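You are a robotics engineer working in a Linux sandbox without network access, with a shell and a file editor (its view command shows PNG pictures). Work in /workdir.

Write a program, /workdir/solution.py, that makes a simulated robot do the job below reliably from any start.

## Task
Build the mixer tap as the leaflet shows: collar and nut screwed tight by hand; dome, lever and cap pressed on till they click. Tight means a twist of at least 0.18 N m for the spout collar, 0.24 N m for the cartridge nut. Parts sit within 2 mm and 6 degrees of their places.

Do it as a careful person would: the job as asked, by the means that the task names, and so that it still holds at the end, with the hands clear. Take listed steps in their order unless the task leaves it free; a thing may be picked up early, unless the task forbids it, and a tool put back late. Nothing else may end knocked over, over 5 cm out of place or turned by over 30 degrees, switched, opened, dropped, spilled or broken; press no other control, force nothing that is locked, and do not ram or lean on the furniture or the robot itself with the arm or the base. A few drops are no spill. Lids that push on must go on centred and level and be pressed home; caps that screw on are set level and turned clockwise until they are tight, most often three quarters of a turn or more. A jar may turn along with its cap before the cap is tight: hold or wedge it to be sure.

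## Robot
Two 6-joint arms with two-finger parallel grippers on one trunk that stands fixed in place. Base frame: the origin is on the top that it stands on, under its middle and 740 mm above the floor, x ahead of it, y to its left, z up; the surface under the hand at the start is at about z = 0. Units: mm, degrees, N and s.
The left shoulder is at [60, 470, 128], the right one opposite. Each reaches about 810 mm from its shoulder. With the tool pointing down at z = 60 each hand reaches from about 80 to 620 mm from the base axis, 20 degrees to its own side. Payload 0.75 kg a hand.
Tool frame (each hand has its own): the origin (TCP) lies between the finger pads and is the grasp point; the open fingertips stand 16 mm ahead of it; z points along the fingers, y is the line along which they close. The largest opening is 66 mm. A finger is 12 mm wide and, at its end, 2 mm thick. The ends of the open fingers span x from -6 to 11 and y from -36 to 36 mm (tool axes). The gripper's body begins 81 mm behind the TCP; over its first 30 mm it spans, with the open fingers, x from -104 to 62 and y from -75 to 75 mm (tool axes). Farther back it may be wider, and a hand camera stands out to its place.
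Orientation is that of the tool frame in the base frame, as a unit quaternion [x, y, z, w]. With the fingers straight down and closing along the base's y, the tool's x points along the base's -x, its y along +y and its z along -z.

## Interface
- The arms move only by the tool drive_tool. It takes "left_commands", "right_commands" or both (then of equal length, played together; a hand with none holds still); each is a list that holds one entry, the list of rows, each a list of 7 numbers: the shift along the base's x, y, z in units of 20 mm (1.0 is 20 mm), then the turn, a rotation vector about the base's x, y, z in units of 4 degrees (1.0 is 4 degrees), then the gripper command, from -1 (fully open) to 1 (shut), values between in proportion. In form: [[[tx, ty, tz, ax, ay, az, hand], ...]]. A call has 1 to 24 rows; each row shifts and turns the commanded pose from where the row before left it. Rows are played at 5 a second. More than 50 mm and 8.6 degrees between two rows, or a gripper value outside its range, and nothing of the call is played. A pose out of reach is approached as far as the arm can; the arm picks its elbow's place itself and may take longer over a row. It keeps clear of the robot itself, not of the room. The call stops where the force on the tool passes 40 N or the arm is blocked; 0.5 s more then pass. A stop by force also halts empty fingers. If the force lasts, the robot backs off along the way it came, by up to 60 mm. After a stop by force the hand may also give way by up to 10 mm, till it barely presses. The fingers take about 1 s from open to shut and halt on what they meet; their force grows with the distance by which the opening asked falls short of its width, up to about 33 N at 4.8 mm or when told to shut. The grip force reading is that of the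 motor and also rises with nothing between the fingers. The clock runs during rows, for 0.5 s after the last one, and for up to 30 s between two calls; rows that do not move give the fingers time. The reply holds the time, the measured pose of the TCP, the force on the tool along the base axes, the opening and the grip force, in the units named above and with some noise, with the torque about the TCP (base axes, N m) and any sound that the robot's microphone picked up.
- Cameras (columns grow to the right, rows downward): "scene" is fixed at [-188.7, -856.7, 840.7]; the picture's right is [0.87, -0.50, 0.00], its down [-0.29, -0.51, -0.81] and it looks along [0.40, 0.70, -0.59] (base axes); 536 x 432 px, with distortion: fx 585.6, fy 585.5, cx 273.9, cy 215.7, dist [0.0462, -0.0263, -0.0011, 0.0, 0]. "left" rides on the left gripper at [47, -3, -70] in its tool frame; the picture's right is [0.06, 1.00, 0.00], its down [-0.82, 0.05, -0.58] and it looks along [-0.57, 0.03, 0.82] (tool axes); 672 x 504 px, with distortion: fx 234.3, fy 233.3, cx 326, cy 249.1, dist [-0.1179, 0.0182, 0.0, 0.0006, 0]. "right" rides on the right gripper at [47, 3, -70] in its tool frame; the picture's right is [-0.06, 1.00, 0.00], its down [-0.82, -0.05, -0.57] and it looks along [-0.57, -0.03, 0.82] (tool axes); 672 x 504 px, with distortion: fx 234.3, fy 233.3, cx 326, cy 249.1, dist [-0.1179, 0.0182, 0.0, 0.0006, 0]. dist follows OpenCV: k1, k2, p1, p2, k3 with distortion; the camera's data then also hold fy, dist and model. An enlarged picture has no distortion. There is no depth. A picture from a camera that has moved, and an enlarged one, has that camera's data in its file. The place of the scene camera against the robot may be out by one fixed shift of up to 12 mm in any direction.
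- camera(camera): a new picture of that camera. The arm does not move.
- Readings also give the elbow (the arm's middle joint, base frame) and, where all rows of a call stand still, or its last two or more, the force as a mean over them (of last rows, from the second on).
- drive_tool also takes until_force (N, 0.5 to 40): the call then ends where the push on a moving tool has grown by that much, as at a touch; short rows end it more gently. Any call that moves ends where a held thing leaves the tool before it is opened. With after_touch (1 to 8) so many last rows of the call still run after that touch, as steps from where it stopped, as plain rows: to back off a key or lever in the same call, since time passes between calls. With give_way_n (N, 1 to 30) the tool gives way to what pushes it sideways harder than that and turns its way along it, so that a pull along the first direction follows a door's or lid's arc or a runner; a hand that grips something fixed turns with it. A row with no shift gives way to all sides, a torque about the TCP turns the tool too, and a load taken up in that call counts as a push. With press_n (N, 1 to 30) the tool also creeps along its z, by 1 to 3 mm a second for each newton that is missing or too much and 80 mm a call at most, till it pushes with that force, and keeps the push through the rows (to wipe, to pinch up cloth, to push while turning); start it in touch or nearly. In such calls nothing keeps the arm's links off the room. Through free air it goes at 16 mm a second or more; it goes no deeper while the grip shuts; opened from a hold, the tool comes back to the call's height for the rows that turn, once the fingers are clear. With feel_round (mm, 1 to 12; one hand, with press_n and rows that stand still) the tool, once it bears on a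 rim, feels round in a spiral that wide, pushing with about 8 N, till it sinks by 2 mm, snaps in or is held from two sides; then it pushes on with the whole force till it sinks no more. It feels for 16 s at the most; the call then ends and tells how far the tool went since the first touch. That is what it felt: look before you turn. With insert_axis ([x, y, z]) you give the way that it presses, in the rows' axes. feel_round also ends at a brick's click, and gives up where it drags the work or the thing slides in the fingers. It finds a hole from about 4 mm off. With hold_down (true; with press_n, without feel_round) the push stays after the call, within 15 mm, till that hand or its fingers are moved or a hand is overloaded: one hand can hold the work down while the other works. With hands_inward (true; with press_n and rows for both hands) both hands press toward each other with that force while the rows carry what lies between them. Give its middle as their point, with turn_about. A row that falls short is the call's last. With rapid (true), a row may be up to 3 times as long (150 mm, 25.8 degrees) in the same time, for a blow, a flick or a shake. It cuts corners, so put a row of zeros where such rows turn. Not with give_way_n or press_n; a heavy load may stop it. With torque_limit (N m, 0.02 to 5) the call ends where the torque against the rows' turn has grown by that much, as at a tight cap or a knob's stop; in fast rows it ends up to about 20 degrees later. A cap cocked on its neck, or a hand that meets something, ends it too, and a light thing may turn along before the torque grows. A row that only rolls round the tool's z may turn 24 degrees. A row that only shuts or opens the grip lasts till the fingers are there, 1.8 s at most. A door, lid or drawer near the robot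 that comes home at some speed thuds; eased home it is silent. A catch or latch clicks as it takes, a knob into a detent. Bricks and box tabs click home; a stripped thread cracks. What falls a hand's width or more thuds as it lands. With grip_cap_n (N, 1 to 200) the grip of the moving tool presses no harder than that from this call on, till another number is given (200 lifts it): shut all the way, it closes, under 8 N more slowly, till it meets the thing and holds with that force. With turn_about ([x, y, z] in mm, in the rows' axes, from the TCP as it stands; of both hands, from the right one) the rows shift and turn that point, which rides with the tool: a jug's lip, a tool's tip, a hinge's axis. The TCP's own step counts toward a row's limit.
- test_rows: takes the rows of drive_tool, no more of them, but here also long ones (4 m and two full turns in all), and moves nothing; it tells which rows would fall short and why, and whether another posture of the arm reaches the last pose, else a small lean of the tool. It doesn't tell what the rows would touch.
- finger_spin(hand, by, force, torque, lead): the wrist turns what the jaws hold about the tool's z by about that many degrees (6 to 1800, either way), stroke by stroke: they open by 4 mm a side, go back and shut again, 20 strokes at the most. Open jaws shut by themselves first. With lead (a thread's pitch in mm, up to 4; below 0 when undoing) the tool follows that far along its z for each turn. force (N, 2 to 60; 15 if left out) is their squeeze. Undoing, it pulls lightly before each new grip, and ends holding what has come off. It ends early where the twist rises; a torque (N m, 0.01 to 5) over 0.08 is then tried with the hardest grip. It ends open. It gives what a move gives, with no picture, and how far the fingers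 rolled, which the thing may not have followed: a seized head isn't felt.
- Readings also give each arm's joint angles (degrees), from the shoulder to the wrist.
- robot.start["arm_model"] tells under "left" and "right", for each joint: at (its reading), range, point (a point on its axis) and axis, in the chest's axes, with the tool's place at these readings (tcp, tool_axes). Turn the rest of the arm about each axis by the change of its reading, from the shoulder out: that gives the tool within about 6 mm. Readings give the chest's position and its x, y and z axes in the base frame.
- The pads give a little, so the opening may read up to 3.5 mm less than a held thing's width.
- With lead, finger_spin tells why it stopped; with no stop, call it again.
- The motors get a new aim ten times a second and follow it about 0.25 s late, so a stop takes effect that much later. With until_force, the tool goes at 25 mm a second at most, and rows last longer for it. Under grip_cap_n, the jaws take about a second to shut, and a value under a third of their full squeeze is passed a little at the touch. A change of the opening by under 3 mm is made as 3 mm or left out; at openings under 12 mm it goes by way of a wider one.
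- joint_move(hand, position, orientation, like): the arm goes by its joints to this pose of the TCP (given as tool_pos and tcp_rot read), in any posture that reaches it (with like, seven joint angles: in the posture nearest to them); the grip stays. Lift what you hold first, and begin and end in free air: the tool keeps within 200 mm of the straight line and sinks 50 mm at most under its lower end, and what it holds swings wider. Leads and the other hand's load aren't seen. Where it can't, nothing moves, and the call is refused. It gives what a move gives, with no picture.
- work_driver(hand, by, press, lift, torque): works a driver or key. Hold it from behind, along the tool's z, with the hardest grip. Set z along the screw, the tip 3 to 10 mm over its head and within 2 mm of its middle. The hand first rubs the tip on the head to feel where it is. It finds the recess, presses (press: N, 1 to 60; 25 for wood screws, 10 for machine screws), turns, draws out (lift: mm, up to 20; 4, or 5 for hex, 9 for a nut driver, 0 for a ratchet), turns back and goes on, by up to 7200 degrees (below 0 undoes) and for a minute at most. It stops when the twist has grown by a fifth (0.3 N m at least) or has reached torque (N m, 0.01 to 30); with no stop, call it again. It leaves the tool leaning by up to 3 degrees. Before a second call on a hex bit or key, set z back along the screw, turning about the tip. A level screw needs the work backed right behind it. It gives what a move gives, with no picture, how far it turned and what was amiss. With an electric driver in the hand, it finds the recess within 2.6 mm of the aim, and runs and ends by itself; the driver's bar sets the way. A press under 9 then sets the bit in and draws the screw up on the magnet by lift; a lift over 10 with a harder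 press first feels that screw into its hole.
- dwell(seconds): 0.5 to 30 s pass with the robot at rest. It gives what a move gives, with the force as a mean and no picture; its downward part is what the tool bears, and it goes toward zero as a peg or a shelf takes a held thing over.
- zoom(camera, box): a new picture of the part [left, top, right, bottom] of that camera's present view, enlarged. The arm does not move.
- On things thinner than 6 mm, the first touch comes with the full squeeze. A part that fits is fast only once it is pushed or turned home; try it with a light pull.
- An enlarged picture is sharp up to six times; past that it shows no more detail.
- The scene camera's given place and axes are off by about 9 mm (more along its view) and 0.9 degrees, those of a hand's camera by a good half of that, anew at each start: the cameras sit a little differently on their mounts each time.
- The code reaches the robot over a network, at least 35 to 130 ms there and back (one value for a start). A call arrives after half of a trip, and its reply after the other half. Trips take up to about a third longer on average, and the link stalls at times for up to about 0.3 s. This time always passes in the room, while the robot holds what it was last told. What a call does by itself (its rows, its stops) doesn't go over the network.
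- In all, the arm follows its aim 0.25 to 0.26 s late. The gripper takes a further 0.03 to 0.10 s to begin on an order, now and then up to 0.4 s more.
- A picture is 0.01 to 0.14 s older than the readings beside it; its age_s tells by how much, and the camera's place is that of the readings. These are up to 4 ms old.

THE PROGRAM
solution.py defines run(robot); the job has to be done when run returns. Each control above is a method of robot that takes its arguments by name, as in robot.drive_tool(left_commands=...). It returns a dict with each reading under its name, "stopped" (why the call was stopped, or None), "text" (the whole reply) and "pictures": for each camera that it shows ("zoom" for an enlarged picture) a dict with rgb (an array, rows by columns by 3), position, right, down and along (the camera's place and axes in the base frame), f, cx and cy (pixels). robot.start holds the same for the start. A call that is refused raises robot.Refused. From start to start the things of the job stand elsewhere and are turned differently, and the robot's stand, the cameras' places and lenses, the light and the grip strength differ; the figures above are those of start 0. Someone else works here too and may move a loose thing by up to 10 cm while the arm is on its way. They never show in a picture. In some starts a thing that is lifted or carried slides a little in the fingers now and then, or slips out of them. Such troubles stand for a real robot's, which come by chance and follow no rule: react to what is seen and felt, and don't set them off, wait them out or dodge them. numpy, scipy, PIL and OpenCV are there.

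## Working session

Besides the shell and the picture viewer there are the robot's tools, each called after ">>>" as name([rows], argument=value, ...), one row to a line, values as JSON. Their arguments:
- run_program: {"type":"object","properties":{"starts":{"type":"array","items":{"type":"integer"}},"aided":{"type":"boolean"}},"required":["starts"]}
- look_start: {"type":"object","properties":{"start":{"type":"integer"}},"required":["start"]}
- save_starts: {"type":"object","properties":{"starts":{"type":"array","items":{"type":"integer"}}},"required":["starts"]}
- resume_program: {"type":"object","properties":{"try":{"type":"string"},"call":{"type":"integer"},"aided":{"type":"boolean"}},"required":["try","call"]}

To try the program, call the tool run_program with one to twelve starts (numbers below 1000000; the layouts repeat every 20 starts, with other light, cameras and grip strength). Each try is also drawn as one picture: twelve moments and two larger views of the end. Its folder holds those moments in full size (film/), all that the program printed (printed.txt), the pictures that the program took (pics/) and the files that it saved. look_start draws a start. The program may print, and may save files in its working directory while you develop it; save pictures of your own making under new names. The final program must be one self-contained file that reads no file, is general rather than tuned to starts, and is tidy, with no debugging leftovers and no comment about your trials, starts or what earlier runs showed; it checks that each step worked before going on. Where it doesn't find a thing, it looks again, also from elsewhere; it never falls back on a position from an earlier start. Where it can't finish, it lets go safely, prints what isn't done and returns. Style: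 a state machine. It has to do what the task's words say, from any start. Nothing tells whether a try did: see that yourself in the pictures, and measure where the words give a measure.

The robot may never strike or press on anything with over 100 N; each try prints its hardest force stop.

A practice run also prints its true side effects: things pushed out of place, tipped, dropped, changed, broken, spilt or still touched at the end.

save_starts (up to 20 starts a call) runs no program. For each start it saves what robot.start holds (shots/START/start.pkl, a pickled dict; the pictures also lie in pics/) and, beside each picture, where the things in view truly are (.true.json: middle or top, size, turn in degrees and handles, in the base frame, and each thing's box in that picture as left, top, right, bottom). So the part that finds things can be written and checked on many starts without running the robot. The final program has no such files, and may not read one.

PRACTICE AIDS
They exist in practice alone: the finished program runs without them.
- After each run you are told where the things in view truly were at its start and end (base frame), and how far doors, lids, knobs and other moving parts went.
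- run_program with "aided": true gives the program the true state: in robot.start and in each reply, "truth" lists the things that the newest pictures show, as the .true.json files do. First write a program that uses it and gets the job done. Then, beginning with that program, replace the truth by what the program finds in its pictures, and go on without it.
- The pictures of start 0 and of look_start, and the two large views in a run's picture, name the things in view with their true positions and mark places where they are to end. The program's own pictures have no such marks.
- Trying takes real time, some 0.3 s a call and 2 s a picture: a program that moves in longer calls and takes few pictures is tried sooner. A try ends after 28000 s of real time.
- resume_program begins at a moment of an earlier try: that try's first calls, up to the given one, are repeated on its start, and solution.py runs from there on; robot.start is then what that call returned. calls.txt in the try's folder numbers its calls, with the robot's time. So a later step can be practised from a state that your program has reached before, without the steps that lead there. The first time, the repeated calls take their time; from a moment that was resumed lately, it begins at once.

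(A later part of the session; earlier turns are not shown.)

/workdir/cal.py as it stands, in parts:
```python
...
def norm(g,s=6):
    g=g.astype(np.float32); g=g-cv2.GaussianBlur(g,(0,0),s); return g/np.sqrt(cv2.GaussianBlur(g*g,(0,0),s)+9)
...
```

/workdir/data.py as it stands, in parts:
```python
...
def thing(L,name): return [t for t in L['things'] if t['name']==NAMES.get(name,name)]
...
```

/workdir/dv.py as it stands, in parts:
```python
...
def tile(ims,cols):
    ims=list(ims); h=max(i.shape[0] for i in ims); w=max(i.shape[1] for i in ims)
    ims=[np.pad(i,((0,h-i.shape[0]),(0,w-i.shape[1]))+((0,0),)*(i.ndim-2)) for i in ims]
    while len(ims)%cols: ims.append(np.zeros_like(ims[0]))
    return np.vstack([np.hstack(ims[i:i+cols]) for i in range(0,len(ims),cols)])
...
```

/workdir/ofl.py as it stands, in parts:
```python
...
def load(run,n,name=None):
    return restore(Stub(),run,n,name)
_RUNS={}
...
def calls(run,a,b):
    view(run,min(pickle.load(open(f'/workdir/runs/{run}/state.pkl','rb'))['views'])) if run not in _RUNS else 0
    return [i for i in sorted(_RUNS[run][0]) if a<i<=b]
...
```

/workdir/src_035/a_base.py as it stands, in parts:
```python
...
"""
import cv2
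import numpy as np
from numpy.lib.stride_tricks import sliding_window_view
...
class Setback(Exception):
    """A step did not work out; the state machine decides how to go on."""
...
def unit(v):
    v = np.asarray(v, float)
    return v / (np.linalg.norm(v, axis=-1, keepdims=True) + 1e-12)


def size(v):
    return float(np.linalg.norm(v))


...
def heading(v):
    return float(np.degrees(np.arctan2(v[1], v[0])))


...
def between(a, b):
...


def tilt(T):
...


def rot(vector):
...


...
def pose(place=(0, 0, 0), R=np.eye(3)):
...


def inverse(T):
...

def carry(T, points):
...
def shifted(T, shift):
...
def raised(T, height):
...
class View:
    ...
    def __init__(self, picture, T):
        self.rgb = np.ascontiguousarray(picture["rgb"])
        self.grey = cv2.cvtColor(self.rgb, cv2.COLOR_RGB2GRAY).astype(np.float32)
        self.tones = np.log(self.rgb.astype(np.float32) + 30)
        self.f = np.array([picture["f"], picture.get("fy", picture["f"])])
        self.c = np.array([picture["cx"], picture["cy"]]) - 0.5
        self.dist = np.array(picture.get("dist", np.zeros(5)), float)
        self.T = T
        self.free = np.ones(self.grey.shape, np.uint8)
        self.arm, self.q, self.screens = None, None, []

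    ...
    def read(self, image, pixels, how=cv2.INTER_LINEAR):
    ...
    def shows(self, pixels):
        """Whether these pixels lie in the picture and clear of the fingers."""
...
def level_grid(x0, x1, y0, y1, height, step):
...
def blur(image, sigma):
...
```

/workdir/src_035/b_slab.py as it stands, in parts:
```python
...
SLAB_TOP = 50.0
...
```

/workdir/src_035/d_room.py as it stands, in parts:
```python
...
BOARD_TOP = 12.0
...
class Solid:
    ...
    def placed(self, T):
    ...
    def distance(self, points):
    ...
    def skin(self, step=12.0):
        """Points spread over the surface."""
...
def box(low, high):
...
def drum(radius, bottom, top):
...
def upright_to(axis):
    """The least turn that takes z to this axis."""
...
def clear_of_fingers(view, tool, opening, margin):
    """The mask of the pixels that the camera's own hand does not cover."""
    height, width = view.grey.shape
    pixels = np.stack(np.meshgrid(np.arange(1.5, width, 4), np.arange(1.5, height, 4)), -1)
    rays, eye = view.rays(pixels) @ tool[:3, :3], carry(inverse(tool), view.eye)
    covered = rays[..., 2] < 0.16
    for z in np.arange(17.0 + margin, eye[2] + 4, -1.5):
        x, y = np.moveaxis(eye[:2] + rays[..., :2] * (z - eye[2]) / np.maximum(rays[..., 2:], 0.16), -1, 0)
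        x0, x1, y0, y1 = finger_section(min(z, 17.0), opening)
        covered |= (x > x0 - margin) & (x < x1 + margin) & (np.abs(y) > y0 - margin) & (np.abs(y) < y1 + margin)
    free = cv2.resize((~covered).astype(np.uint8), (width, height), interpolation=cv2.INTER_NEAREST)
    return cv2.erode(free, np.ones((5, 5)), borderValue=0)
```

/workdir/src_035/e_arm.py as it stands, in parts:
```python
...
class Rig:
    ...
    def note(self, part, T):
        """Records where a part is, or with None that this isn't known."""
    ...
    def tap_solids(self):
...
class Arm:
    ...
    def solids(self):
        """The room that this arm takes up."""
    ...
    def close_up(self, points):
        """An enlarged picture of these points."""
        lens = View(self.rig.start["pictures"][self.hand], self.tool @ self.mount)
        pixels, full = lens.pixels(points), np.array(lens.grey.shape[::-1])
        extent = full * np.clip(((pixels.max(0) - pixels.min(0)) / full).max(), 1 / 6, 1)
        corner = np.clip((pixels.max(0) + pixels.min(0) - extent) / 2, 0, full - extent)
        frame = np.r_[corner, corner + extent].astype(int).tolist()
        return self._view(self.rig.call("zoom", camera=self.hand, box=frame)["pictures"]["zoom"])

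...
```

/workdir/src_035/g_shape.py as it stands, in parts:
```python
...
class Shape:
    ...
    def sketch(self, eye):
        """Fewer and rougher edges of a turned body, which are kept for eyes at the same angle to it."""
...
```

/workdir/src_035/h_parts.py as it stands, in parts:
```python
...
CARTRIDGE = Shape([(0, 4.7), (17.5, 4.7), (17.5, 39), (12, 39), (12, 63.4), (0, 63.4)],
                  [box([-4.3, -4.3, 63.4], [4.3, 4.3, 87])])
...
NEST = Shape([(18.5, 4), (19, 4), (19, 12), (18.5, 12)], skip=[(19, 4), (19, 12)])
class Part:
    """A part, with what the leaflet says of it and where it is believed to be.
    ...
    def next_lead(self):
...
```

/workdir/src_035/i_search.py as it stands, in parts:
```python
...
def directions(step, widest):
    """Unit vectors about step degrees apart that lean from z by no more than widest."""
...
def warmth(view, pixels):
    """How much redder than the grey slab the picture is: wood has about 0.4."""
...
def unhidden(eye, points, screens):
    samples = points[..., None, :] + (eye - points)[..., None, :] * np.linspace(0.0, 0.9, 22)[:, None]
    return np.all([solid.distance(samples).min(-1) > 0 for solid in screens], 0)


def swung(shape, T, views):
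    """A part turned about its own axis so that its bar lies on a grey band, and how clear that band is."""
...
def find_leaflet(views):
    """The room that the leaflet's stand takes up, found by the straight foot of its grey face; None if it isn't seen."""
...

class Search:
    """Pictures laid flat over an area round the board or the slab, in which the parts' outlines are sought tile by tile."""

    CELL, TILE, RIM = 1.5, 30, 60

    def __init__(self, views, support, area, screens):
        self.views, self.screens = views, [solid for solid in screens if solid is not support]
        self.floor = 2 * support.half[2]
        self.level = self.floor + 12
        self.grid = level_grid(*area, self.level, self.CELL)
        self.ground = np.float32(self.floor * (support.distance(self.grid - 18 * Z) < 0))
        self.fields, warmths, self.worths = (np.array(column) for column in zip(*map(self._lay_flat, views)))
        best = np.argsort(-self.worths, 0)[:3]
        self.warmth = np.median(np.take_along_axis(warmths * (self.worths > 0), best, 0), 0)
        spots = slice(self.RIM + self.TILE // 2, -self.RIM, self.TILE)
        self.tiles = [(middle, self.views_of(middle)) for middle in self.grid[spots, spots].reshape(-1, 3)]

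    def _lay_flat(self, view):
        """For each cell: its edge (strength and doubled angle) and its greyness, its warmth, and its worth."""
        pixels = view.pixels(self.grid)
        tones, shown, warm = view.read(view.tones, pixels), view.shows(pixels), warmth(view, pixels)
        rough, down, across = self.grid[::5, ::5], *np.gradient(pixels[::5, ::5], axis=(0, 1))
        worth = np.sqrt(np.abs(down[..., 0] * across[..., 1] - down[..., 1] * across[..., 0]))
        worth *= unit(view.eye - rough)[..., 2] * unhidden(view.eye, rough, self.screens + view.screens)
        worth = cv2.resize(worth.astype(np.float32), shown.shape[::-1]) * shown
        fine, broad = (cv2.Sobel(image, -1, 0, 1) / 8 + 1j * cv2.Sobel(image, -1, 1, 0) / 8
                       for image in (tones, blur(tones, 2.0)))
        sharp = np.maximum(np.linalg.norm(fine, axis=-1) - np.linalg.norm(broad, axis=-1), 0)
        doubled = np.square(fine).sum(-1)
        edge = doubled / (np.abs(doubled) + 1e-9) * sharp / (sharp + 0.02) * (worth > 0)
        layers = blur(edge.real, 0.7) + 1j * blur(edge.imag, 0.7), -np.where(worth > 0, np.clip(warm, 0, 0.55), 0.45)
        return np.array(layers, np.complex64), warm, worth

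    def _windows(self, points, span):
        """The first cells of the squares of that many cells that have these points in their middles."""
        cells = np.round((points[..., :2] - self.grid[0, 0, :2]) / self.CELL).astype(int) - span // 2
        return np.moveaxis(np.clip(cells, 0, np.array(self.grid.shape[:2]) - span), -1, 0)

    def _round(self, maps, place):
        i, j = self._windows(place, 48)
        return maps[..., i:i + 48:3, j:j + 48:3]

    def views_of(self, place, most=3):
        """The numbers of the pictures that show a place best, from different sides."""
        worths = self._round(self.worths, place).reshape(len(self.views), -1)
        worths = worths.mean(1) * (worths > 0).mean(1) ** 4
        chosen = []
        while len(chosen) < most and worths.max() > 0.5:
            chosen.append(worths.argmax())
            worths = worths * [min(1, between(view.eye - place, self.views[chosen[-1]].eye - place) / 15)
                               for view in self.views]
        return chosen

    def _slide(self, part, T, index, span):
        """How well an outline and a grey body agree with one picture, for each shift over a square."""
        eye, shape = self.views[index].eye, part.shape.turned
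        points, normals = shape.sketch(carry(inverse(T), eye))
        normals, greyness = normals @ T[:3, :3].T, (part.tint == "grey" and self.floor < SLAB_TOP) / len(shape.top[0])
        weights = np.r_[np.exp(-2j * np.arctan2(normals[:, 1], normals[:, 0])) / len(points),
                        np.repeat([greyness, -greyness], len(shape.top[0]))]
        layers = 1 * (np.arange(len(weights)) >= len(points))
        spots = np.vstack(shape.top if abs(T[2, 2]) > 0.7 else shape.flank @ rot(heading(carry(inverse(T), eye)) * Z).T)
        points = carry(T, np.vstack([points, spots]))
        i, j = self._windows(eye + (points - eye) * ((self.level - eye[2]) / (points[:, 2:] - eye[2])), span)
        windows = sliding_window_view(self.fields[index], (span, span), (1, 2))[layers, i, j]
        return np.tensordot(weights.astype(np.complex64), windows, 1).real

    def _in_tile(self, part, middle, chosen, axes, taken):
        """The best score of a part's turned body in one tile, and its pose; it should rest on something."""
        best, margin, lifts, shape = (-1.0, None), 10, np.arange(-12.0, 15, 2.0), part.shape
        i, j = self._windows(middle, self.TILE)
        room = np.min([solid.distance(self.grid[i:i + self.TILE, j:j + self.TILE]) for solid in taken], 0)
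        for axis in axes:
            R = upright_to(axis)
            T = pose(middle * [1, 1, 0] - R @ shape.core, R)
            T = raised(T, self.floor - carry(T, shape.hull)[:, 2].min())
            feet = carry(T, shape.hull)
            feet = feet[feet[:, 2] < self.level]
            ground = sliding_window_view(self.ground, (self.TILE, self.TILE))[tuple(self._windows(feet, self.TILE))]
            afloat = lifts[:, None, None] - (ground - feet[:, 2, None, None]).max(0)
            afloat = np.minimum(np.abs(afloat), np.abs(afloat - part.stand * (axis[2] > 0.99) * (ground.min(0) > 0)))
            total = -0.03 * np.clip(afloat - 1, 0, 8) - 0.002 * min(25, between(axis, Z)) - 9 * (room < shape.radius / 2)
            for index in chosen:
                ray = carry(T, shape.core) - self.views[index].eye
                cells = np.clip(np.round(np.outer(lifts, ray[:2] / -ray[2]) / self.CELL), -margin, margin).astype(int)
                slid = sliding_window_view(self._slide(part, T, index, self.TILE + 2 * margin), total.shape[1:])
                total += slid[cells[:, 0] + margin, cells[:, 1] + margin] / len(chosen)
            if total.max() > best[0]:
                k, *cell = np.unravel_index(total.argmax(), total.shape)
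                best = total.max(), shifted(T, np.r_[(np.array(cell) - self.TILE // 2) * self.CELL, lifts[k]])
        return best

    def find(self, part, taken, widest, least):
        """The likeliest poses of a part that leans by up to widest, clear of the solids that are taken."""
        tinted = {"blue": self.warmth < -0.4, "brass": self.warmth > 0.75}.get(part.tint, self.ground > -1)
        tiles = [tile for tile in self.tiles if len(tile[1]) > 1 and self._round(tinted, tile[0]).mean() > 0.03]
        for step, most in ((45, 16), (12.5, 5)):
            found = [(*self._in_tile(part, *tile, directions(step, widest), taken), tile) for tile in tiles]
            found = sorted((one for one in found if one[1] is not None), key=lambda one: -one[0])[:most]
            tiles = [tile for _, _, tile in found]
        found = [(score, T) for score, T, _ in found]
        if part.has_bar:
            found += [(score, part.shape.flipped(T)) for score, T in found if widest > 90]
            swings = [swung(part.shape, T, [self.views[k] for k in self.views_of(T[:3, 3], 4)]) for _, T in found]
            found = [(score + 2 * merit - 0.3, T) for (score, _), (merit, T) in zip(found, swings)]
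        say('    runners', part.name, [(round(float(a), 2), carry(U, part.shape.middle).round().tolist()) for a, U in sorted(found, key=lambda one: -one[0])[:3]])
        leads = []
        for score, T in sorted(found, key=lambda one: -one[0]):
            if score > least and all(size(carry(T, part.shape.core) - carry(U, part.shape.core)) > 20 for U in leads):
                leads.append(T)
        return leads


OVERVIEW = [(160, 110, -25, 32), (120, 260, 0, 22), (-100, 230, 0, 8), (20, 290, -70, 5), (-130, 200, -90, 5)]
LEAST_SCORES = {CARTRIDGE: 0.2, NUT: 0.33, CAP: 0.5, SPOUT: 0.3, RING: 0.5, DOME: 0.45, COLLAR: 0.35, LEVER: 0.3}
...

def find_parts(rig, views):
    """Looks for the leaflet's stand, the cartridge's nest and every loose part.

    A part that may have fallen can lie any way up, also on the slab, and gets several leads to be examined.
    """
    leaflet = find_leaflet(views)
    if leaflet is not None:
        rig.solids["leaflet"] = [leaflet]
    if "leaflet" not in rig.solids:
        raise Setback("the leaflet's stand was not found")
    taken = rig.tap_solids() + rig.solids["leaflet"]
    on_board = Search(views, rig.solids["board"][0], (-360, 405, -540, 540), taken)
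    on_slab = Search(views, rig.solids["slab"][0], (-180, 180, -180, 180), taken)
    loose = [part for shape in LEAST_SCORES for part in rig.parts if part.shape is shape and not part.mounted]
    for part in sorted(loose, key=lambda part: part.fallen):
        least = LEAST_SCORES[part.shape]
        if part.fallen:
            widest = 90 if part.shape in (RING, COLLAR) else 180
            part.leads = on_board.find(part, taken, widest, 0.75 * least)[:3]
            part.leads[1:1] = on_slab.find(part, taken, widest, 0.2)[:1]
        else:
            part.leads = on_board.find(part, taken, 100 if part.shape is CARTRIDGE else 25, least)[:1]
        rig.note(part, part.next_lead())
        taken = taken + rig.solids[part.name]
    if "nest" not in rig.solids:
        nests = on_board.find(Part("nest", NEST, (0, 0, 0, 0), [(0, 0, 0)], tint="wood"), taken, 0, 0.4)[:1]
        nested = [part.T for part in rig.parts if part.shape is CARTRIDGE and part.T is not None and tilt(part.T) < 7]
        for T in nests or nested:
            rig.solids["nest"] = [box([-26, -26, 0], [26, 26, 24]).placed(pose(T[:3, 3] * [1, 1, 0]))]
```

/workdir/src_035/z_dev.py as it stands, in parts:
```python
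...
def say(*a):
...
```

```bash
cd /workdir; cat src/l_screw.py; cat src/f_survey.py
```

```text
# ---------------------------------------------------------------- turning and pressing parts on the tap

STROKE_LEAN = 22.0
THREAD = 3 * 360.0
FIRM_TWIST = 0.47       # N m as read, of which about 0.08 is the wrist's own friction
FINGERTIP = np.array([8.0, 0.0, 17.0])
BAR_GRIP = np.array([-122.0, 0.0, 54.0])     # on the spout, beyond the lever's end


def holds(arm, part):
    """Whether the shut jaws stand as wide as this part."""
    return arm.jaws == 0 and abs(arm.reads("opening") - part.width + 1.2) < 3.5


def withdraw(arm):
    """Draws the hand back along its fingers, or upward, till it is clear of everything."""
    start, solids, points = arm.tool, arm.rig.obstacles(), np.vstack([hand_points(arm.jaws), hand_points(0)])
    for way in (unit(Z - start[:3, 2]), -start[:3, 2], Z):
        poses = [shifted(start, back * way) for back in range(10, 121, 10)]
        rooms = [clearance(carry(T, points), solids) for T in poses]
        count = next((k + 1 for k, room in enumerate(rooms) if room > 16), len(rooms))
        if all(arm.posture(T) is not None for T in poses[:count]):
            arm.glide(poses[count - 1], 10, rest=3)
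            return
    arm.nudge(-40 * start[:3, 2], rows=5, rest=3)


class Winder:
    """Turns a part that sits on the tap about the tap's axis, stroke by stroke.

    It learns as it goes by how much the open hand misses the part (bias), and how to bend
    a stroke so that it does not drag the tap along (drift).
    """

    def __init__(self, arm, part):
        self.arm, self.part, self.height = arm, part, part.T[2, 3]
        self.ahead = bearing(arm, np.zeros(3))
        self.half = next((half for half in range(58, 10, -4)
                          if all(arm.posture(raised(self.hold(side * half), 5)) is not None for side in (-1, 1))), 10)
        self.start, self.angle = arm.tool, 0.0
        self.bias, self.drift = np.zeros(3), np.zeros(3)

    def hold(self, swing):
        """The tool's pose on the part, swung aside from the line from the shoulder."""
        return grasp_pose(self.part.at(self.height), self.part.grip, self.ahead + swing, STROKE_LEAN)

    @property
    def swing(self):
        return wrap(hand_yaw(self.arm.tool) - self.ahead)

    def reach(self):
        """Brings the open hand down round the part."""
        arm, tool = self.arm, self.hold(0)
        if size(carry(arm.tool, PAD) - carry(tool, PAD)) < 8:
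            arm.set_jaws(self.part.opening)
            arm.glide(self.hold(self.swing), 10, rest=0)
            return
        park(arm.other)
        arm.jaws = self.part.opening
        arm.travel(arm.posture(raised(tool, approach_height(self.part, self.part.T, tool) + 5)), rest=3)
        follow_tap(arm.rig, arm.picture())
        arm.glide(tool, 6, rest=0)

    def regrip(self, swing):
        """Opens, swings round and closes squarely, since a grip off the middle drags the tap along.

        Tells how far the tap has turned since it was last seen.
        """
        arm, start = self.arm, self.swing
        arm.jaws = self.part.opening
        swings = start + (swing - start) * eased(abs(swing - start) / 9.2)
        arm.follow(arm.postures(shifted(self.hold(angle), self.bias) for angle in swings), rest=1, wait=1)
        self.bias = np.clip(self.bias + 0.7 * (carry(self.hold(swing), PAD) - carry(arm.tool, PAD)), -3, 3)
        change = follow_tap(arm.rig, arm.picture())
        if abs(self.angle) > 1.5 * self.half:
            self.drift = np.clip(self.drift + 0.8 * change[:3, 3], -4, 4)
        for _ in range(3):
            miss = carry(self.hold(swing), PAD) - carry(arm.tool, PAD)
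            say('   regrip', round(swing), miss, 'bias', self.bias, 'home', arm.rig.solids['board'][0].T[:2, 3])
            if size(miss[:2]) < 1.5 and abs(miss[2]) < 2.0:
                break
            arm.nudge(miss)
        arm.set_jaws(0)
        say('   closed', carry(arm.tool, PAD), arm.reads('contact_force'), arm.reads('opening'))
        if not holds(arm, self.part):
            raise Setback("it is not between the fingers")
        self.start, self.angle = arm.tool, 0.0
        return -heading(change[:3, 0])

    def turn_to(self, angle, push=0.0, rest=0):
        """Turns the hand to an angle from where it took its grip; gives the torque against a clockwise turn."""
        arm, part, before = self.arm, self.part, hand_yaw(self.arm.tool)
        angles = self.angle + (angle - self.angle) * eased(abs(angle - self.angle) / 9.2)
        postures = arm.postures(shifted(turned(self.start, one * Z, np.zeros(3)), -self.drift * one / (2 * self.half))
                                for one in angles)
        try:
            arm.follow(postures, rest, [push] * len(postures))
        finally:
            done, self.angle = wrap(hand_yaw(arm.tool) - before), angle
            part.T, part.wound = pose(R=rot(done * Z)) @ part.T, part.wound - done
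            say('   turned', round(done, 1), 'wound', round(part.wound), carry(arm.tool, PAD), 'F', arm.reads('contact_force'), 'M', arm.reads('wrist_torque'))
        return float(arm.reads("wrist_torque")[2])

    def tighten(self, stroke):
        """Turns on by small steps, bearing down so that the tap stays put; tells whether the part is tight.

        It is tight where the twist rises steeply at the thread's end, or stays well over what is asked.
        """
        twists = [0.0] * 10
        self.turn_to(0, 7.0)
        while self.angle > -stroke:
            twists.append(self.turn_to(self.angle - (6 if twists[-1] < 0.22 else 2.3), 15.0, 1))
            tight = twists[-1] > FIRM_TWIST and twists[-2] > 0.3 or np.sort(twists[-10:])[1] > self.part.twist + 0.1
            if tight:
                break
        self.arm.follow([self.arm.q], rest=1)
        return tight

    def screw(self):
        """Runs the part down its thread in long strokes, and tightens it by feel."""
        part, half = self.part, min(self.half, 34)
        while part.wound < THREAD - 45:
            stroke = min(2 * self.half, THREAD - 30 - part.wound)
            self.regrip(stroke / 2)
            twist = self.turn_to(-stroke, 4.0 * (part.wound < 60))
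            self.height = part.T[2, 3] = part.rest + (part.seat - part.rest) * part.wound / THREAD
            if twist > 0.3:
                break
        self.regrip(half)
        for _ in range(8):
            if self.tighten(2 * half) or self.regrip(half) < -5:
                return
        raise Setback("it does not get tight")

    def feel_pins(self, angles):
        """Turns through these angles with a light push; tells whether the pins are in, and then centres their play."""
        for angle in angles:
            way, twist = np.sign(angle - self.angle), self.turn_to(angle, 6.0, 1)
            sunk = carry(self.start, PAD)[2] - carry(self.arm.tool, PAD)[2]
            if abs(twist) > 0.35 or sunk > 0.65 * (self.part.rest - self.part.seat):
                self.turn_to(angle + way * (-8 if abs(twist) > 0.35 else 2), 0.0, 1)
                return True
        return False

    def key(self):
        """Turns the cartridge to its angle and to and fro there, or else all round, till its pins drop in."""
        part, stroke, amiss = self.part, None, None
        while stroke is None or stroke != amiss:
            amiss = wrap(part.turn - heading(part.T[:3, 0]))
            stroke = np.clip(amiss, -2 * self.half + 24, 2 * self.half - 24)
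            self.regrip(-stroke / 2)
            self.turn_to(stroke)
        if self.feel_pins(stroke + np.array([0, 0, 3, -3, 6, -6, 9, -9, 12, -12])):
            return
        for _ in range(int(180 / (self.half - 8)) + 1):
            self.regrip(self.half - 4)
            if self.feel_pins(np.arange(0, 8 - 2 * self.half, -5)):
                return
        raise Setback("its pins do not find their holes")


def press_home(arm, part):
    """Presses on a part's top with the fingertips, harder and harder, till it clicks."""
    rig, R = arm.rig, hand_axes(bearing(arm, np.zeros(3)), 25)
    touching = pose((part.rest + part.shape.high) * Z - R @ FINGERTIP, R)
    arm.jaws = part.tip_gap
    arm.travel(arm.posture(raised(touching, 20)), rest=0)
    arm.come_down(raised(touching, 1.5), FINGERTIP, 1.0)
    q, snaps, forces = arm.posture(raised(touching, -1), arm.q), rig.snaps, [0, 10, 16, 22, 27, 32, 37, 42]
    try:
        for force, harder in zip(forces, forces[1:]):
            arm.follow([q] * 3, 1, np.linspace(force, harder, 4)[1:], FINGERTIP)
            say('   thumb', harder, carry(arm.tool, FINGERTIP), 'F', arm.reads('contact_force'), arm.reads('opening'))
            if rig.snaps > snaps:
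                break
        arm.follow([q] * 3, 0, np.linspace(harder, 0, 4)[1:], FINGERTIP)
    except Stopped:
        pass
    arm.glide(raised(touching, 25), 6, rest=0)


def straighten(arm, spout):
    """Takes the spout by its bar and swings it to the front."""
    tools = [pose(carry(T, BAR_GRIP) - R @ PAD, R) for T in (spout.T, spout.at(spout.seat, 0))
             for R in [hand_axes(heading(T[:3, 0]), 15)]]
    park(arm.other)
    arm.jaws = 45
    arm.travel(arm.posture(raised(tools[0], 35)), rest=0)
    arm.come_down(tools[0], PAD, 2.0, drop=25, tries=1)
    arm.set_jaws(0)
    for _ in range(6):
        miss = (carry(tools[1], PAD) - carry(arm.tool, PAD)) * Y
        say('   straighten', miss, arm.reads('contact_force'), arm.reads('opening'))
        if size(miss) < 1.5:
            break
        arm.nudge(np.clip(miss, -6, 6), rows=3)
    arm.set_jaws(45)
    arm.glide(raised(arm.tool, 35), 8, rest=0)


# ---------------------------------------------------------------- finding the tap and calibrating on it

SURVEY = [(0, 30, 0, 330), (45, 40, 25, 300), (-35, 45, -20, 290),
          (-45, 10, 30, 260), (10, 5, -35, 290), (55, 12, -10, 250)]    # yaw, lean, roll, distance


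def bearing(arm, place):
    return heading(place - arm.shoulder)


def rest_posture(arm):
    """Up near the shoulder, out of the other arm's way."""
    yaw = 0.55 * bearing(arm, np.zeros(3))
    return arm.posture(pose(arm.shoulder * [1, 1, 0] + 270 * along(yaw) + 250 * Z, hand_axes(yaw, 10)))


def is_parked(arm):
    return np.abs(rest_posture(arm) - arm.q).max() < 8


def park(arm):
    if not is_parked(arm):
        arm.travel(rest_posture(arm), rest=0)


def survey_views(arm, target):
    """Pictures of a place from well above it, with the wrist turned this way and that."""
    views, inward = [], -np.sign(bearing(arm, target))
    for yaw, lean, roll, distance in SURVEY:
        for ease in range(0, 30, 5):
            T = arm.facing(target, distance, bearing(arm, target) + inward * yaw * (1 - ease / 60), lean + ease, roll)
            q = arm.posture(raised(T, max(0, 215 - T[2, 3])))
            if q is not None and arm.route(q) is not None:
                arm.travel(q, rest=5)
                views.append(arm.picture())
                break
    return views


def survey(rig):
    """Finds the tap, and learns where each hand and its camera truly are."""
    rig.solids["unseen"] = [box([-200, -450, 0], [200, 450, 110]), box([-120, -150, 0], [120, 150, 175]),
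                            box([210, -450, 0], [600, 450, 290])]
    views = []
    for target in ([0, 0, SLAB_TOP], [-60, 110, SLAB_TOP], [-60, -110, SLAB_TOP]):
        for arm in rig.arms:
            park(arm.other)
            views += survey_views(arm, np.array(target))
        if calibrate_on_slab(rig, views):
            del rig.solids["unseen"]
            rig.solids["board"] = [box([*-BOARD_HALF, 0], [*BOARD_HALF, BOARD_TOP])]
            rig.solids["slab"] = [box([*-SLAB_HALF, 0], [*SLAB_HALF, SLAB_TOP])]
            rig.solids["column"] = [drum(26, SLAB_TOP, 90), drum(22.5, 90, COLUMN_TOP)]
            return
    raise Setback("the tap body was not found")


def calibrate_on_slab(rig, views):
    for arm in rig.arms:
        own = [view for view in views if view.arm is arm]
        lit = blur(np.sort([view.grey for view in own], 0)[-2], 1) > 75 if len(own) > 1 else False
        for view in own:
            view.T = arm.tool_at(view.q) @ arm.mount
            view.free = cv2.erode(np.uint8(lit), np.ones((7, 7)), borderValue=0)
    if not rig.slab.learn(views):
        return False
    for arm in rig.arms:
        for _ in range(2):
            own = [view for view in views if view.arm is arm]
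            arm.sightings = [(view.q, view.T) for view in own if rig.slab.locate(view, 24) is not None]
            if len(arm.sightings) < 2 or arm.calibrate() > 0.5:
                return False
            for view in own:
                view.T = arm.tool_at(view.q) @ arm.mount
                view.free = clear_of_fingers(view, arm.tool_at(view.q), OPEN, 1.0)
        tones = np.vstack([view.read(view.tones, pixels)[view.shows(pixels)]
                           for view in own for pixels in [view.pixels(rig.slab.grid[8:-8:4, 8:-8:4])]])
        arm.white = float(np.median(tones[:, 0] - tones[:, 2]))
    return all(len(arm.sightings) >= 5 for arm in rig.arms)


def follow_tap(rig, view):
    """Moves the frame along with the tap, if this picture shows enough of the slab; gives the frame's change."""
    believed, top = view.T, COLUMN_TOP * Z
    for turn in (0, 10, -10, 20, -20, 30, -30):
        view.T = turned(believed, turn * Z, np.zeros(3))
        if rig.slab.locate(view, 24) is not None:
            break
    else:
        view.T = believed
        say('   slab not made out')
        return pose()
    error = view.T @ inverse(believed)
    change = pose((carry(error, top) - top) * [1, 1, 0], rot(heading(error[:3, 0]) * Z))
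    say('   tap moved', change[:2, 3], round(heading(error[:3, 0]), 2), 'tilt', rotvec(error[:3, :3])[:2], 'dz', round((carry(error, top) - top)[2], 2))
    rig.tap_moved(change)
    view.T = change @ believed
    return change
```

```bash
cd /workdir; cat > /tmp/edit1.py <<'EOF'
import re
p='/workdir/src/i_search.py'; s=open(p).read()
a=s.index('class Search:'); b=s.index('OVERVIEW = ')
new='''class Search:
    """Pictures laid flat round the board or the slab, in which the parts' outlines are sought tile by tile."""

    CELL, TILE, RIM = 1.5, 30, 60

    def __init__(self, views, support, middle, tiles, screens=()):
        self.views, self.screens = views, list(screens)
        self.floor = 2 * support.half[2]
        self.level = self.floor + 12
        half = (self.TILE * np.array(tiles) / 2 + self.RIM - 0.5) * self.CELL
        self.grid = level_grid(*np.ravel([middle[:2] - half, middle[:2] + half], "F"), self.level, self.CELL)
        self.ground = np.float32(self.floor * (support.distance(self.grid - 18 * Z) < 0))
        self.fields, self.worths = (np.array(column) for column in zip(*map(self._lay_flat, views)))
        spots = slice(self.RIM + self.TILE // 2, -self.RIM, self.TILE)
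        self.tiles = [(middle, self.views_of(middle)) for middle in self.grid[spots, spots].reshape(-1, 3)]

    def _lay_flat(self, view):
        """For each cell, in hundredths: its edge (at twice its angle), greyness and warmth; and the worth of every fifth."""
        rough, shape = self.grid[2::5, 2::5], self.ground.shape[::-1]
        pixels = view.pixels(rough).astype(np.float32)
        down, across = np.gradient(pixels, axis=(0, 1))
        worth = np.sqrt(np.abs(down[..., 0] * across[..., 1] - down[..., 1] * across[..., 0]))
        worth *= unit(view.eye - rough)[..., 2] * view.shows(pixels)
        worth *= [unhidden(view.eye, row, self.screens + view.screens) for row in rough]
        pixels = cv2.resize(pixels, shape)
        tones, shown = view.read(view.tones, pixels), view.shows(pixels) & (cv2.resize(worth, shape) > 0)
        fine, broad = (cv2.Sobel(image, -1, 0, 1) / 8 + 1j * cv2.Sobel(image, -1, 1, 0) / 8
                       for image in (tones, blur(tones, 2.0)))
        sharp = np.maximum(np.linalg.norm(fine, axis=-1) - np.linalg.norm(broad, axis=-1), 0)
        doubled, warm = np.square(fine).sum(-1), warmth(view, pixels) * shown
        edge = doubled / (np.abs(doubled) + 1e-9) * sharp / (sharp + 0.02) * shown
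        layers = blur(edge.real, 0.7), blur(edge.imag, 0.7), -np.where(shown, np.clip(warm, 0, 0.55), 0.45), warm
        return [np.int8(np.clip(100 * layer, -127, 127).round()) for layer in layers], worth

    def _windows(self, points, span):
        """The first cells of the squares of that many cells that have these points in their middles."""
        cells = np.round((points[..., :2] - self.grid[0, 0, :2]) / self.CELL).astype(int) - span // 2
        return np.moveaxis(np.clip(cells, 0, np.array(self.grid.shape[:2]) - span), -1, 0)

    def views_of(self, place, most=3):
        """The numbers of the pictures that show a place best, from different sides."""
        i, j = self._windows(place, 50) // 5
        worths = self.worths[:, i:i + 10, j:j + 10].reshape(len(self.views), -1)
        worths = worths.mean(1) * (worths > 0).mean(1) ** 4
        chosen = []
        while len(chosen) < most and worths.max() > 0.1:
            chosen.append(worths.argmax())
            worths = worths * [min(1, between(view.eye - place, self.views[chosen[-1]].eye - place) / 15)
                               for view in self.views]
        return chosen

    def _has_tint(self, part, middle, chosen):
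        i, j = self._windows(middle, 48)
        warm = np.median(self.fields[chosen, 3, i:i + 48, j:j + 48], 0) / 100
        return np.mean({"blue": warm < -0.4, "brass": warm > 0.75}.get(part.tint, True)) > 0.03

    def _slide(self, part, T, index, span):
        """How well an outline and a grey body agree with one picture, for each shift over a square."""
        eye, shape = self.views[index].eye, part.shape.turned
        points, normals = shape.sketch(carry(inverse(T), eye))
        normals = normals @ T[:3, :3].T
        angles = 2 * np.arctan2(normals[:, 1], normals[:, 0])
        spots = np.vstack(shape.top if abs(T[2, 2]) > 0.7 else shape.flank @ rot(heading(carry(inverse(T), eye)) * Z).T)
        greyness = (part.tint == "grey" and self.floor < SLAB_TOP) * np.repeat([2, -2], len(spots) // 2) / len(spots)
        weights = np.r_[np.cos(angles) / len(points), np.sin(angles) / len(points), greyness] / 100
        layers = np.repeat([0, 1, 2], [len(points), len(points), len(spots)])
        points = carry(T, np.vstack([points, points, spots]))
        i, j = self._windows(eye + (points - eye) * ((self.level - eye[2]) / (points[:, 2:] - eye[2])), span)
        windows = sliding_window_view(self.fields[index], (span, span), (1, 2))[layers, i, j]
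        return np.tensordot(weights.astype(np.float32), windows, 1)

    def _in_tile(self, part, middle, chosen, axes, taken):
        """For each of these axes: the best score and pose of a part's turned body in one tile, resting on something."""
        margin, lifts, shape = 10, np.arange(-12.0, 15, 2.0), part.shape
        i, j = self._windows(middle, self.TILE)
        room = np.min([solid.distance(self.grid[i:i + self.TILE, j:j + self.TILE]) for solid in taken], 0)
        for axis in axes:
            R = upright_to(axis)
            T = pose(middle * [1, 1, 0] - R @ shape.core, R)
            T = raised(T, self.floor - carry(T, shape.hull)[:, 2].min())
            feet = carry(T, shape.hull)
            feet = feet[feet[:, 2] < self.level]
            ground = sliding_window_view(self.ground, (self.TILE, self.TILE))[tuple(self._windows(feet, self.TILE))]
            afloat = lifts[:, None, None] - (ground - feet[:, 2, None, None]).max(0)
            afloat = np.minimum(np.abs(afloat), np.abs(afloat - part.stand * (axis[2] > 0.99) * (ground.min(0) > 0)))
            total = -0.03 * np.clip(afloat - 1, 0, 8) - 0.002 * min(25, between(axis, Z)) - 9 * (room < shape.radius / 2)
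            for index in chosen:
                ray = carry(T, shape.core) - self.views[index].eye
                cells = np.clip(np.round(np.outer(lifts, ray[:2] / -ray[2]) / self.CELL), -margin, margin).astype(int)
                slid = sliding_window_view(self._slide(part, T, index, self.TILE + 2 * margin), total.shape[1:])
                total += slid[cells[:, 0] + margin, cells[:, 1] + margin] / len(chosen)
            k, *cell = np.unravel_index(total.argmax(), total.shape)
            yield total.max(), shifted(T, np.r_[(np.array(cell) - self.TILE // 2) * self.CELL, lifts[k]])

    def find(self, part, taken, widest, least):
        """The likeliest unlike poses of a part that leans by up to widest, clear of the solids that are taken."""
        tiles = [tile for tile in self.tiles if len(tile[1]) > 1 and self._has_tint(part, *tile)]
        tiles.sort(key=lambda tile: -max(score for score, _ in self._in_tile(part, *tile, directions(45, widest), taken)))
        found = (one for tile in tiles[:16] for one in self._in_tile(part, *tile, directions(12.5, widest), taken))
        best = []
        for score, T in sorted(found, key=lambda one: -one[0]):
            if len(best) < 10 and all(size(T[:3, 3] - U[:3, 3]) > 25 or between(T[:3, 2], U[:3, 2]) > 30 for _, U in best):
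                best.append((score, T))
        if part.has_bar:
            swings = [swung(part.shape, T, [self.views[k] for k in self.views_of(T[:3, 3], 4)]) for _, T in best]
            best = [(score + 2 * merit - 0.3, T) for (score, _), (merit, T) in zip(best, swings)]
        say('    runners', part.name, [(round(float(a), 2), carry(U, part.shape.middle).round().tolist(), round(tilt(U))) for a, U in sorted(best, key=lambda one: -one[0])[:3]])
        return [T for score, T in sorted(best, key=lambda one: -one[0]) if score > least]


def unexplained(view, known, tint):
    """For each pixel: how far it has a part's colour rather than the wood's, and whether it shows no known thing."""
    warm = view.tones[..., 0] - view.tones[..., 2] - view.arm.white
    pixels = view.pixels(level_grid(-150, 150, -390, 390, BOARD_TOP, 10))
    wood = np.percentile(view.read(warm, pixels)[view.shows(pixels)], 60)
    alike = np.clip((warm - wood - 0.4) / 0.2 if tint == "brass" else (0.6 - warm / wood) / 0.3, 0, 1)
    free = view.free.copy()
    for solid in known + view.screens:
        pixels = view.pixels(solid.skin(10.0))
        pixels = np.int32(pixels[np.abs(pixels - view.c).max(1) < 450])
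        if len(pixels):
            cv2.fillConvexPoly(free, cv2.convexHull(pixels), 0)
    free = cv2.erode(free, np.ones((5, 5)))
    return np.dstack([alike * free, free]).astype(np.float32)


def find_lumps(views, known, part):
    """The three places where the pictures agree best on a lump of a part's colour and size."""
    grid = level_grid(-270, 300, -471, 471, BOARD_TOP + 10, 3.0)
    votes = sum(view.read(unexplained(view, known, part.tint), view.pixels(grid)) for view in views)
    share, width = np.square(votes[..., 0] / (votes[..., 1] + 0.5)), part.shape.radius / 3
    merits, places = blur(share, 0.7 * width) - 1.5 * blur(share, 2 * width), []
    while len(places) < 3:
        places.append(grid[np.unravel_index(merits.argmax(), merits.shape)])
        merits[np.linalg.norm(grid - places[-1], axis=-1) < 50] = -1
    return places


'''
s=s[:a]+new+s[b:]
s=s.replace("    return np.all([solid.distance(samples).min(-1) > 0 for solid in screens], 0)","    return np.all([solid.distance(samples).min(-1) > 0 for solid in screens] + [samples[..., 0, 0] < np.inf], 0)")
a=s.index('def find_parts(')
s=s[:a]+'''def find_parts(rig, views):
    """Looks for the leaflet's stand, the cartridge's nest and every loose part.

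    A part that may have fallen can lie any way up, also on the slab, and gets several leads to be followed up.
    """
    leaflet = find_leaflet(views)
    if leaflet is not None:
        rig.solids["leaflet"] = [leaflet]
    if "leaflet" not in rig.solids:
        raise Setback("the leaflet's stand was not found")
    taken = rig.tap_solids() + rig.solids["leaflet"]
    search = Search(views, rig.solids["board"][0], 22.5 * X, (13, 20), taken)
    loose = [part for shape in LEAST_SCORES for part in rig.parts if part.shape is shape and not part.mounted]
    for part in sorted(loose, key=lambda part: part.fallen):
        part.leads = search.find(part, taken, 100 if part.shape is CARTRIDGE else 25, LEAST_SCORES[part.shape])[:1]
        if part.fallen:
            feet = [drum(150, 0, 70).placed(pose(arm.shoulder * [1, 1, 0])) for arm in rig.arms]
            on_slab = [[x, y, SLAB_TOP + 10] for x in (-38, 38) for y in (-43, 43)]
            part.leads += [pose(place - part.shape.core) for place in find_lumps(views, taken + feet, part) + on_slab]
        rig.note(part, part.next_lead())
        taken = taken + rig.solids[part.name]
    if "nest" not in rig.solids:
        nests = search.find(Part("nest", NEST, (0, 0, 0, 0), [(0, 0, 0)], tint="wood"), taken, 0, 0.4)[:1]
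        nested = [part.T for part in rig.parts if part.shape is CARTRIDGE and part.T is not None and tilt(part.T) < 7]
        for T in nests or nested:
            rig.solids["nest"] = [box([-26, -26, 0], [26, 26, 24]).placed(pose(T[:3, 3] * [1, 1, 0]))]
'''
open(p,'w').write(s)
EOF
python /tmp/edit1.py
cat > t50.py <<'EOF'
import resource
rss=lambda t: print(t,resource.getrusage(0).ru_maxrss//1024,'MB',round(time.process_time(),1),flush=True)
exec(open('ofl.py').read()); rss('import')
run='034_start200'
job,st=load(run,94,'scan'); rig=job.rig; rss('load')
views=[view(run,i,job) for i in calls(run,94,115)]; rss('views')
for v in views: v.screens=[]
taken=rig.tap_solids()+rig.solids['leaflet']
S=Search(views, rig.solids["board"][0], 22.5*X,(13,20), taken); rss('search'); print(S.grid.shape,len(S.tiles),sum(len(t[1])>1 for t in S.tiles))
del S
import cProfile,pstats
pr=cProfile.Profile(); pr.enable(); find_parts(rig,views); rss('all'); pr.disable(); pstats.Stats(pr).sort_stats('cumtime').print_stats(16)
EOF
export OMP_NUM_THREADS=1 OPENBLAS_NUM_THREADS=1; python t50.py 2>&1 | cut -c1-190; ls t*.py
```

```text
import 116 MB 1.5
load 122 MB 1.5
views 199 MB 2.8
search 281 MB 7.3
(510, 720, 3) 260 225
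    runners cartridge [(0.55, [107.0, -119.0, 56.0], 13), (0.21, [108.0, -118.0, 52.0], 50), (0.18, [126.0, -94.0, 31.0], 87)]
    runners nut [(0.51, [49.0, -160.0, 23.0], 0), (0.16, [302.0, -367.0, 11.0], 0), (0.15, [224.0, -388.0, 17.0], 25)]
    runners spout [(0.65, [47.0, 169.0, 54.0], 0), (0.21, [46.0, 185.0, 85.0], 25), (0.17, [-71.0, 300.0, 54.0], 0)]
    runners lower slide ring [(0.95, [100.0, 269.0, 27.0], 0), (0.9, [-109.0, 239.0, 27.0], 0), (0.83, [10.0, 269.0, 27.0], 0)]
    runners upper slide ring [(0.9, [-109.0, 239.0, 27.0], 0), (0.83, [10.0, 269.0, 27.0], 0), (0.71, [118.0, -193.0, 27.0], 0)]
    runners dome [(0.84, [118.0, -193.0, 22.0], 0), (0.52, [11.0, 266.0, 27.0], 13), (0.45, [14.0, 272.0, 32.0], 25)]
    runners collar [(0.81, [11.0, 271.0, 19.0], 0), (0.3, [-31.0, -167.0, 19.0], 0), (0.28, [127.0, -266.0, 24.0], 13)]
    runners lever [(0.7, [78.0, -260.0, 33.0], 0), (0.36, [19.0, 158.0, 31.0], 13), (0.18, [153.0, -260.0, 25.0], 13)]
    runners cap [(0.68, [35.0, -128.0, 19.0], 0), (0.45, [277.0, -323.0, 7.0], 0), (0.39, [31.0, -257.0, 27.0], 0)]
all 282 MB 53.7
         6532754 function calls (6508829 primitive calls) in 46.259 seconds

   Ordered by: cumulative time
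   List reduced from 367 to 16 due to restriction <16>

   ncalls  tottime  percall  cumtime  percall filename:lineno(function)
        1    0.000    0.000   46.259   46.259 /workdir/src/i_search.py:240(find_parts)
        9    0.018    0.002   41.292    4.588 /workdir/src/i_search.py:169(find)
     6050    4.624    0.001   39.502    0.007 /workdir/src/i_search.py:146(_in_tile)
    12401    4.339    0.000   21.788    0.002 /workdir/src/i_search.py:131(_slide)
53436/29511    0.125    0.000   20.230    0.001 {built-in method builtins.sorted}
     2724    0.011    0.000   20.163    0.007 /workdir/src/i_search.py:173(<genexpr>)
        9    0.006    0.001   19.844    2.205 {method 'sort' of 'list' objects}
     1590    0.018    0.000   19.838    0.012 /workdir/src/i_search.py:172(<lambda>)
     3598    0.010    0.000   19.501    0.005 {built-in method builtins.max}
     3208    0.024    0.000   19.490    0.006 /workdir/src/i_search.py:172(<genexpr>)
    25702    3.244    0.000    7.666    0.000 /workdir/src/d_room.py:20(distance)
   174905    4.960    0.000    4.960    0.000 {method 'reduce' of 'numpy.ufunc' objects}
    12401    0.480    0.000    4.441    0.000 /workdir/src/g_shape.py:72(sketch)
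        1    0.010    0.010    4.188    4.188 /workdir/src/i_search.py:80(__init__)
       10    0.147    0.015    3.717    0.372 /workdir/src/i_search.py:91(_lay_flat)


t1.py
t10.py
t11.py
t12.py
t13.py
t14.py
t15.py
t16.py
t17.py
t18.py
t19.py
t2.py
t20.py
t21.py
t22.py
t23.py
t24.py
t25.py
t26.py
t27.py
t28.py
t29.py
t3.py
t30.py
t31.py
t32.py
t33.py
t34.py
t34b.py
t35.py
t36.py
t37.py
t38.py
t39.py
t4.py
t40.py
t41.py
t42.py
t43.py
t44.py
t45.py
t46.py
t47.py
t48.py
t49.py
t5.py
t50.py
t51.py
t52.py
t53.py
t6.py
t7.py
t8.py
t9.py
```

```bash
cd /workdir; cat > /tmp/edit2.py <<'EOF'
p='/workdir/src/i_search.py'; s=open(p).read()
s=s.replace('''        self.ground = np.float32(self.floor * (support.distance(self.grid - 18 * Z) < 0))
''','''        self.ground = np.float32([self.floor * (support.distance(row - 18 * Z) < 0) for row in self.grid])
''')
s=s.replace('''        fine, broad = (cv2.Sobel(image, -1, 0, 1) / 8 + 1j * cv2.Sobel(image, -1, 1, 0) / 8
                       for image in (tones, blur(tones, 2.0)))
        sharp = np.maximum(np.linalg.norm(fine, axis=-1) - np.linalg.norm(broad, axis=-1), 0)
        doubled, warm = np.square(fine).sum(-1), warmth(view, pixels) * shown
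''','''        (fine, doubled), (broad, _) = steepness(tones), steepness(blur(tones, 2.0))
        sharp, warm = np.maximum(fine - broad, 0), (tones[..., 0] - tones[..., 2] - view.arm.white) * shown
''')
s=s.replace('''class Search:''','''def steepness(image):
    """The size of a colour picture's slope, and a complex number at twice its angle."""
    total = doubled = 0
    for colour in cv2.split(image):
        square = np.square(cv2.Sobel(colour, -1, 0, 1) + 1j * cv2.Sobel(colour, -1, 1, 0))
        total, doubled = total + np.abs(square), doubled + square
    return np.sqrt(total) / 8, doubled


class Search:''')
open(p,'w').write(s)
p='/workdir/src/a_base.py'; s=open(p).read()
s=s.replace('''        self.grey = cv2.cvtColor(self.rgb, cv2.COLOR_RGB2GRAY).astype(np.float32)
        self.tones = np.log(self.rgb.astype(np.float32) + 30)
''','')
s=s.replace("self.free = np.ones(self.grey.shape, np.uint8)","self.free = np.ones(self.rgb.shape[:2], np.uint8)")
s=s.replace('''    @property
    def eye(self):''','''    @cached_property
    def grey(self):
        return cv2.cvtColor(self.rgb, cv2.COLOR_RGB2GRAY).astype(np.float32)

    @cached_property
    def tones(self):
        return np.log(self.rgb.astype(np.float32) + 30)

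    @property
    def eye(self):''')
s=s.replace('import cv2\n','from functools import cached_property\n\nimport cv2\n')
open(p,'w').write(s)
p='/workdir/src/d_room.py'; s=open(p).read()
s=s.replace("height, width = view.grey.shape","height, width = view.free.shape"); open(p,'w').write(s)
p='/workdir/src/e_arm.py'; s=open(p).read()
s=s.replace("lens.grey.shape","lens.free.shape"); open(p,'w').write(s)
EOF
python /tmp/edit2.py; grep -n "\.grey\|\.rgb\|\.tones" src/*.py | cut -c1-140
cat > t54.py <<'EOF'
"""regression of the first scan: t54.py RUN..."""
import resource
exec(open('ofl.py').read()); say=lambda *a:None
for run in sys.argv[1:]:
    _RUNS.clear()
    cks=pickle.load(open(f'runs/{run}/ck.pkl','rb')); n=[k for k in cks if k[1]=='scan'][0][0]; m=[k for k in cks if k[1]=='examine'][0][0]; del cks
    job,st=load(run,n,'scan'); rig=job.rig; old=load(run,m,'examine')[0].rig
    views=[view(run,i,job) for i in calls(run,n,m)]
    for v in views: v.screens=[]
    t0=time.process_time(); find_parts(rig,views); out=[]
    for p in rig.parts:
        olds=[q for q in old.parts if q.shape is p.shape and q.T is not None]
        if p.T is None: out.append(p.name[:6]+' NONE'); continue
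        q=min(olds,key=lambda q:size(q.T[:3,3]-p.T[:3,3])); d=size(carry(q.T,p.shape.middle)-carry(p.T,p.shape.middle)); a=between(q.T[:3,2],p.T[:3,2])
        if d>3 or a>10: out.append(f'{p.name[:6]} d{d:.0f} a{a:.0f}')
    print(run,'nest',round(size(rig.solids['nest'][0].T[:3,3]-old.solids['nest'][0].T[:3,3])) if 'nest' in rig.solids else None,out,round(time.process_time()-t0),'s',resource.getrusage(0).ru_maxrss//1024,'MB',flush=True)
EOF
export OMP_NUM_THREADS=1 OPENBLAS_NUM_THREADS=1; (python t54.py $(ls runs | grep ^032_) > /tmp/a.txt 2>&1 &) ; python t54.py $(ls runs | grep ^031_) 2>&1 | cut -c1-200; sleep 20; cat /tmp/a.txt
```

```text
src/a_base.py:145:        self.rgb = np.ascontiguousarray(picture["rgb"])
src/a_base.py:150:        self.free = np.ones(self.rgb.shape[:2], np.uint8)
src/a_base.py:155:        return cv2.cvtColor(self.rgb, cv2.COLOR_RGB2GRAY).astype(np.float32)
src/a_base.py:159:        return np.log(self.rgb.astype(np.float32) + 30)
src/b_slab.py:22:    colours = dot_colours(view.read(view.rgb, pixels))
src/b_slab.py:23:    grey = view.read(view.grey, pixels)
src/b_slab.py:42:            r, g, b = np.moveaxis(view.read(view.rgb.astype(np.float32), pixels), -1, 0)
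src/b_slab.py:72:        grey = view.read(view.grey, view.pixels(grid), cv2.INTER_CUBIC)
src/f_survey.py:63:        lit = blur(np.sort([view.grey for view in own], 0)[-2], 1) > 75 if len(own) > 1 else False
src/f_survey.py:78:        tones = np.vstack([view.read(view.tones, pixels)[view.shows(pixels)]
src/g_shape.py:102:    colours = sum(view.read(view.tones, view.pixels(line + runs[:, None] * s)) for s in (-0.8, -0.27, 0.27, 0.8)) / 4
src/i_search.py:16:    tones = view.read(view.tones, pixels)
src/i_search.py:45:    red, green, blue = gaussian_filter1d(view.read(view.tones, pixels).mean(1), 2, 0, mode="wrap").T
src/i_search.py:109:        tones, shown = view.read(view.tones, pixels), view.shows(pixels) & (cv2.resize(worth, shape) > 0)
src/i_search.py:194:    warm = view.tones[..., 0] - view.tones[..., 2] - view.arm.white
031_start100 nest 1 ['lever d4 a12'] 40 s 265 MB
031_start102 nest 1 [] 41 s 272 MB
031_start104 nest 1 [] 36 s 285 MB
031_start105 nest 1 [] 52 s 292 MB
031_start107 nest 1 ['lower  d8 a13', 'upper  d171 a12', 'collar d172 a0'] 50 s 300 MB
031_start108 nest 1 [] 34 s 304 MB
031_start110 nest 1 ['upper  d166 a13', 'collar d169 a0'] 31 s 319 MB
031_start111 nest 1 [] 38 s 326 MB
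031_start112 nest 1 ['lower  d8 a13'] 41 s 326 MB
031_start113 nest 1 [] 48 s 326 MB
031_start117 nest 1 [] 47 s 326 MB
031_start119 nest 1 ['lower  d7 a13'] 41 s 326 MB
032_start101 nest 1 [] 44 s 265 MB
032_start103 nest 1 [] 41 s 268 MB
032_start104 nest 1 ['lower  d8 a13'] 37 s 282 MB
032_start105 nest 1 [] 54 s 293 MB
032_start106 nest 1 [] 47 s 301 MB
032_start109 nest 1 [] 33 s 307 MB
032_start114 nest 1 ['upper  d3 a0'] 33 s 314 MB
032_start115 nest 1 [] 39 s 323 MB
032_start116 nest 1 ['cartri d2 a12'] 44 s 323 MB
032_start117 nest 1 [] 49 s 323 MB
032_start118 nest 1 [] 46 s 323 MB
032_start128 nest 1 ['collar d3 a15'] 41 s 323 MB
```

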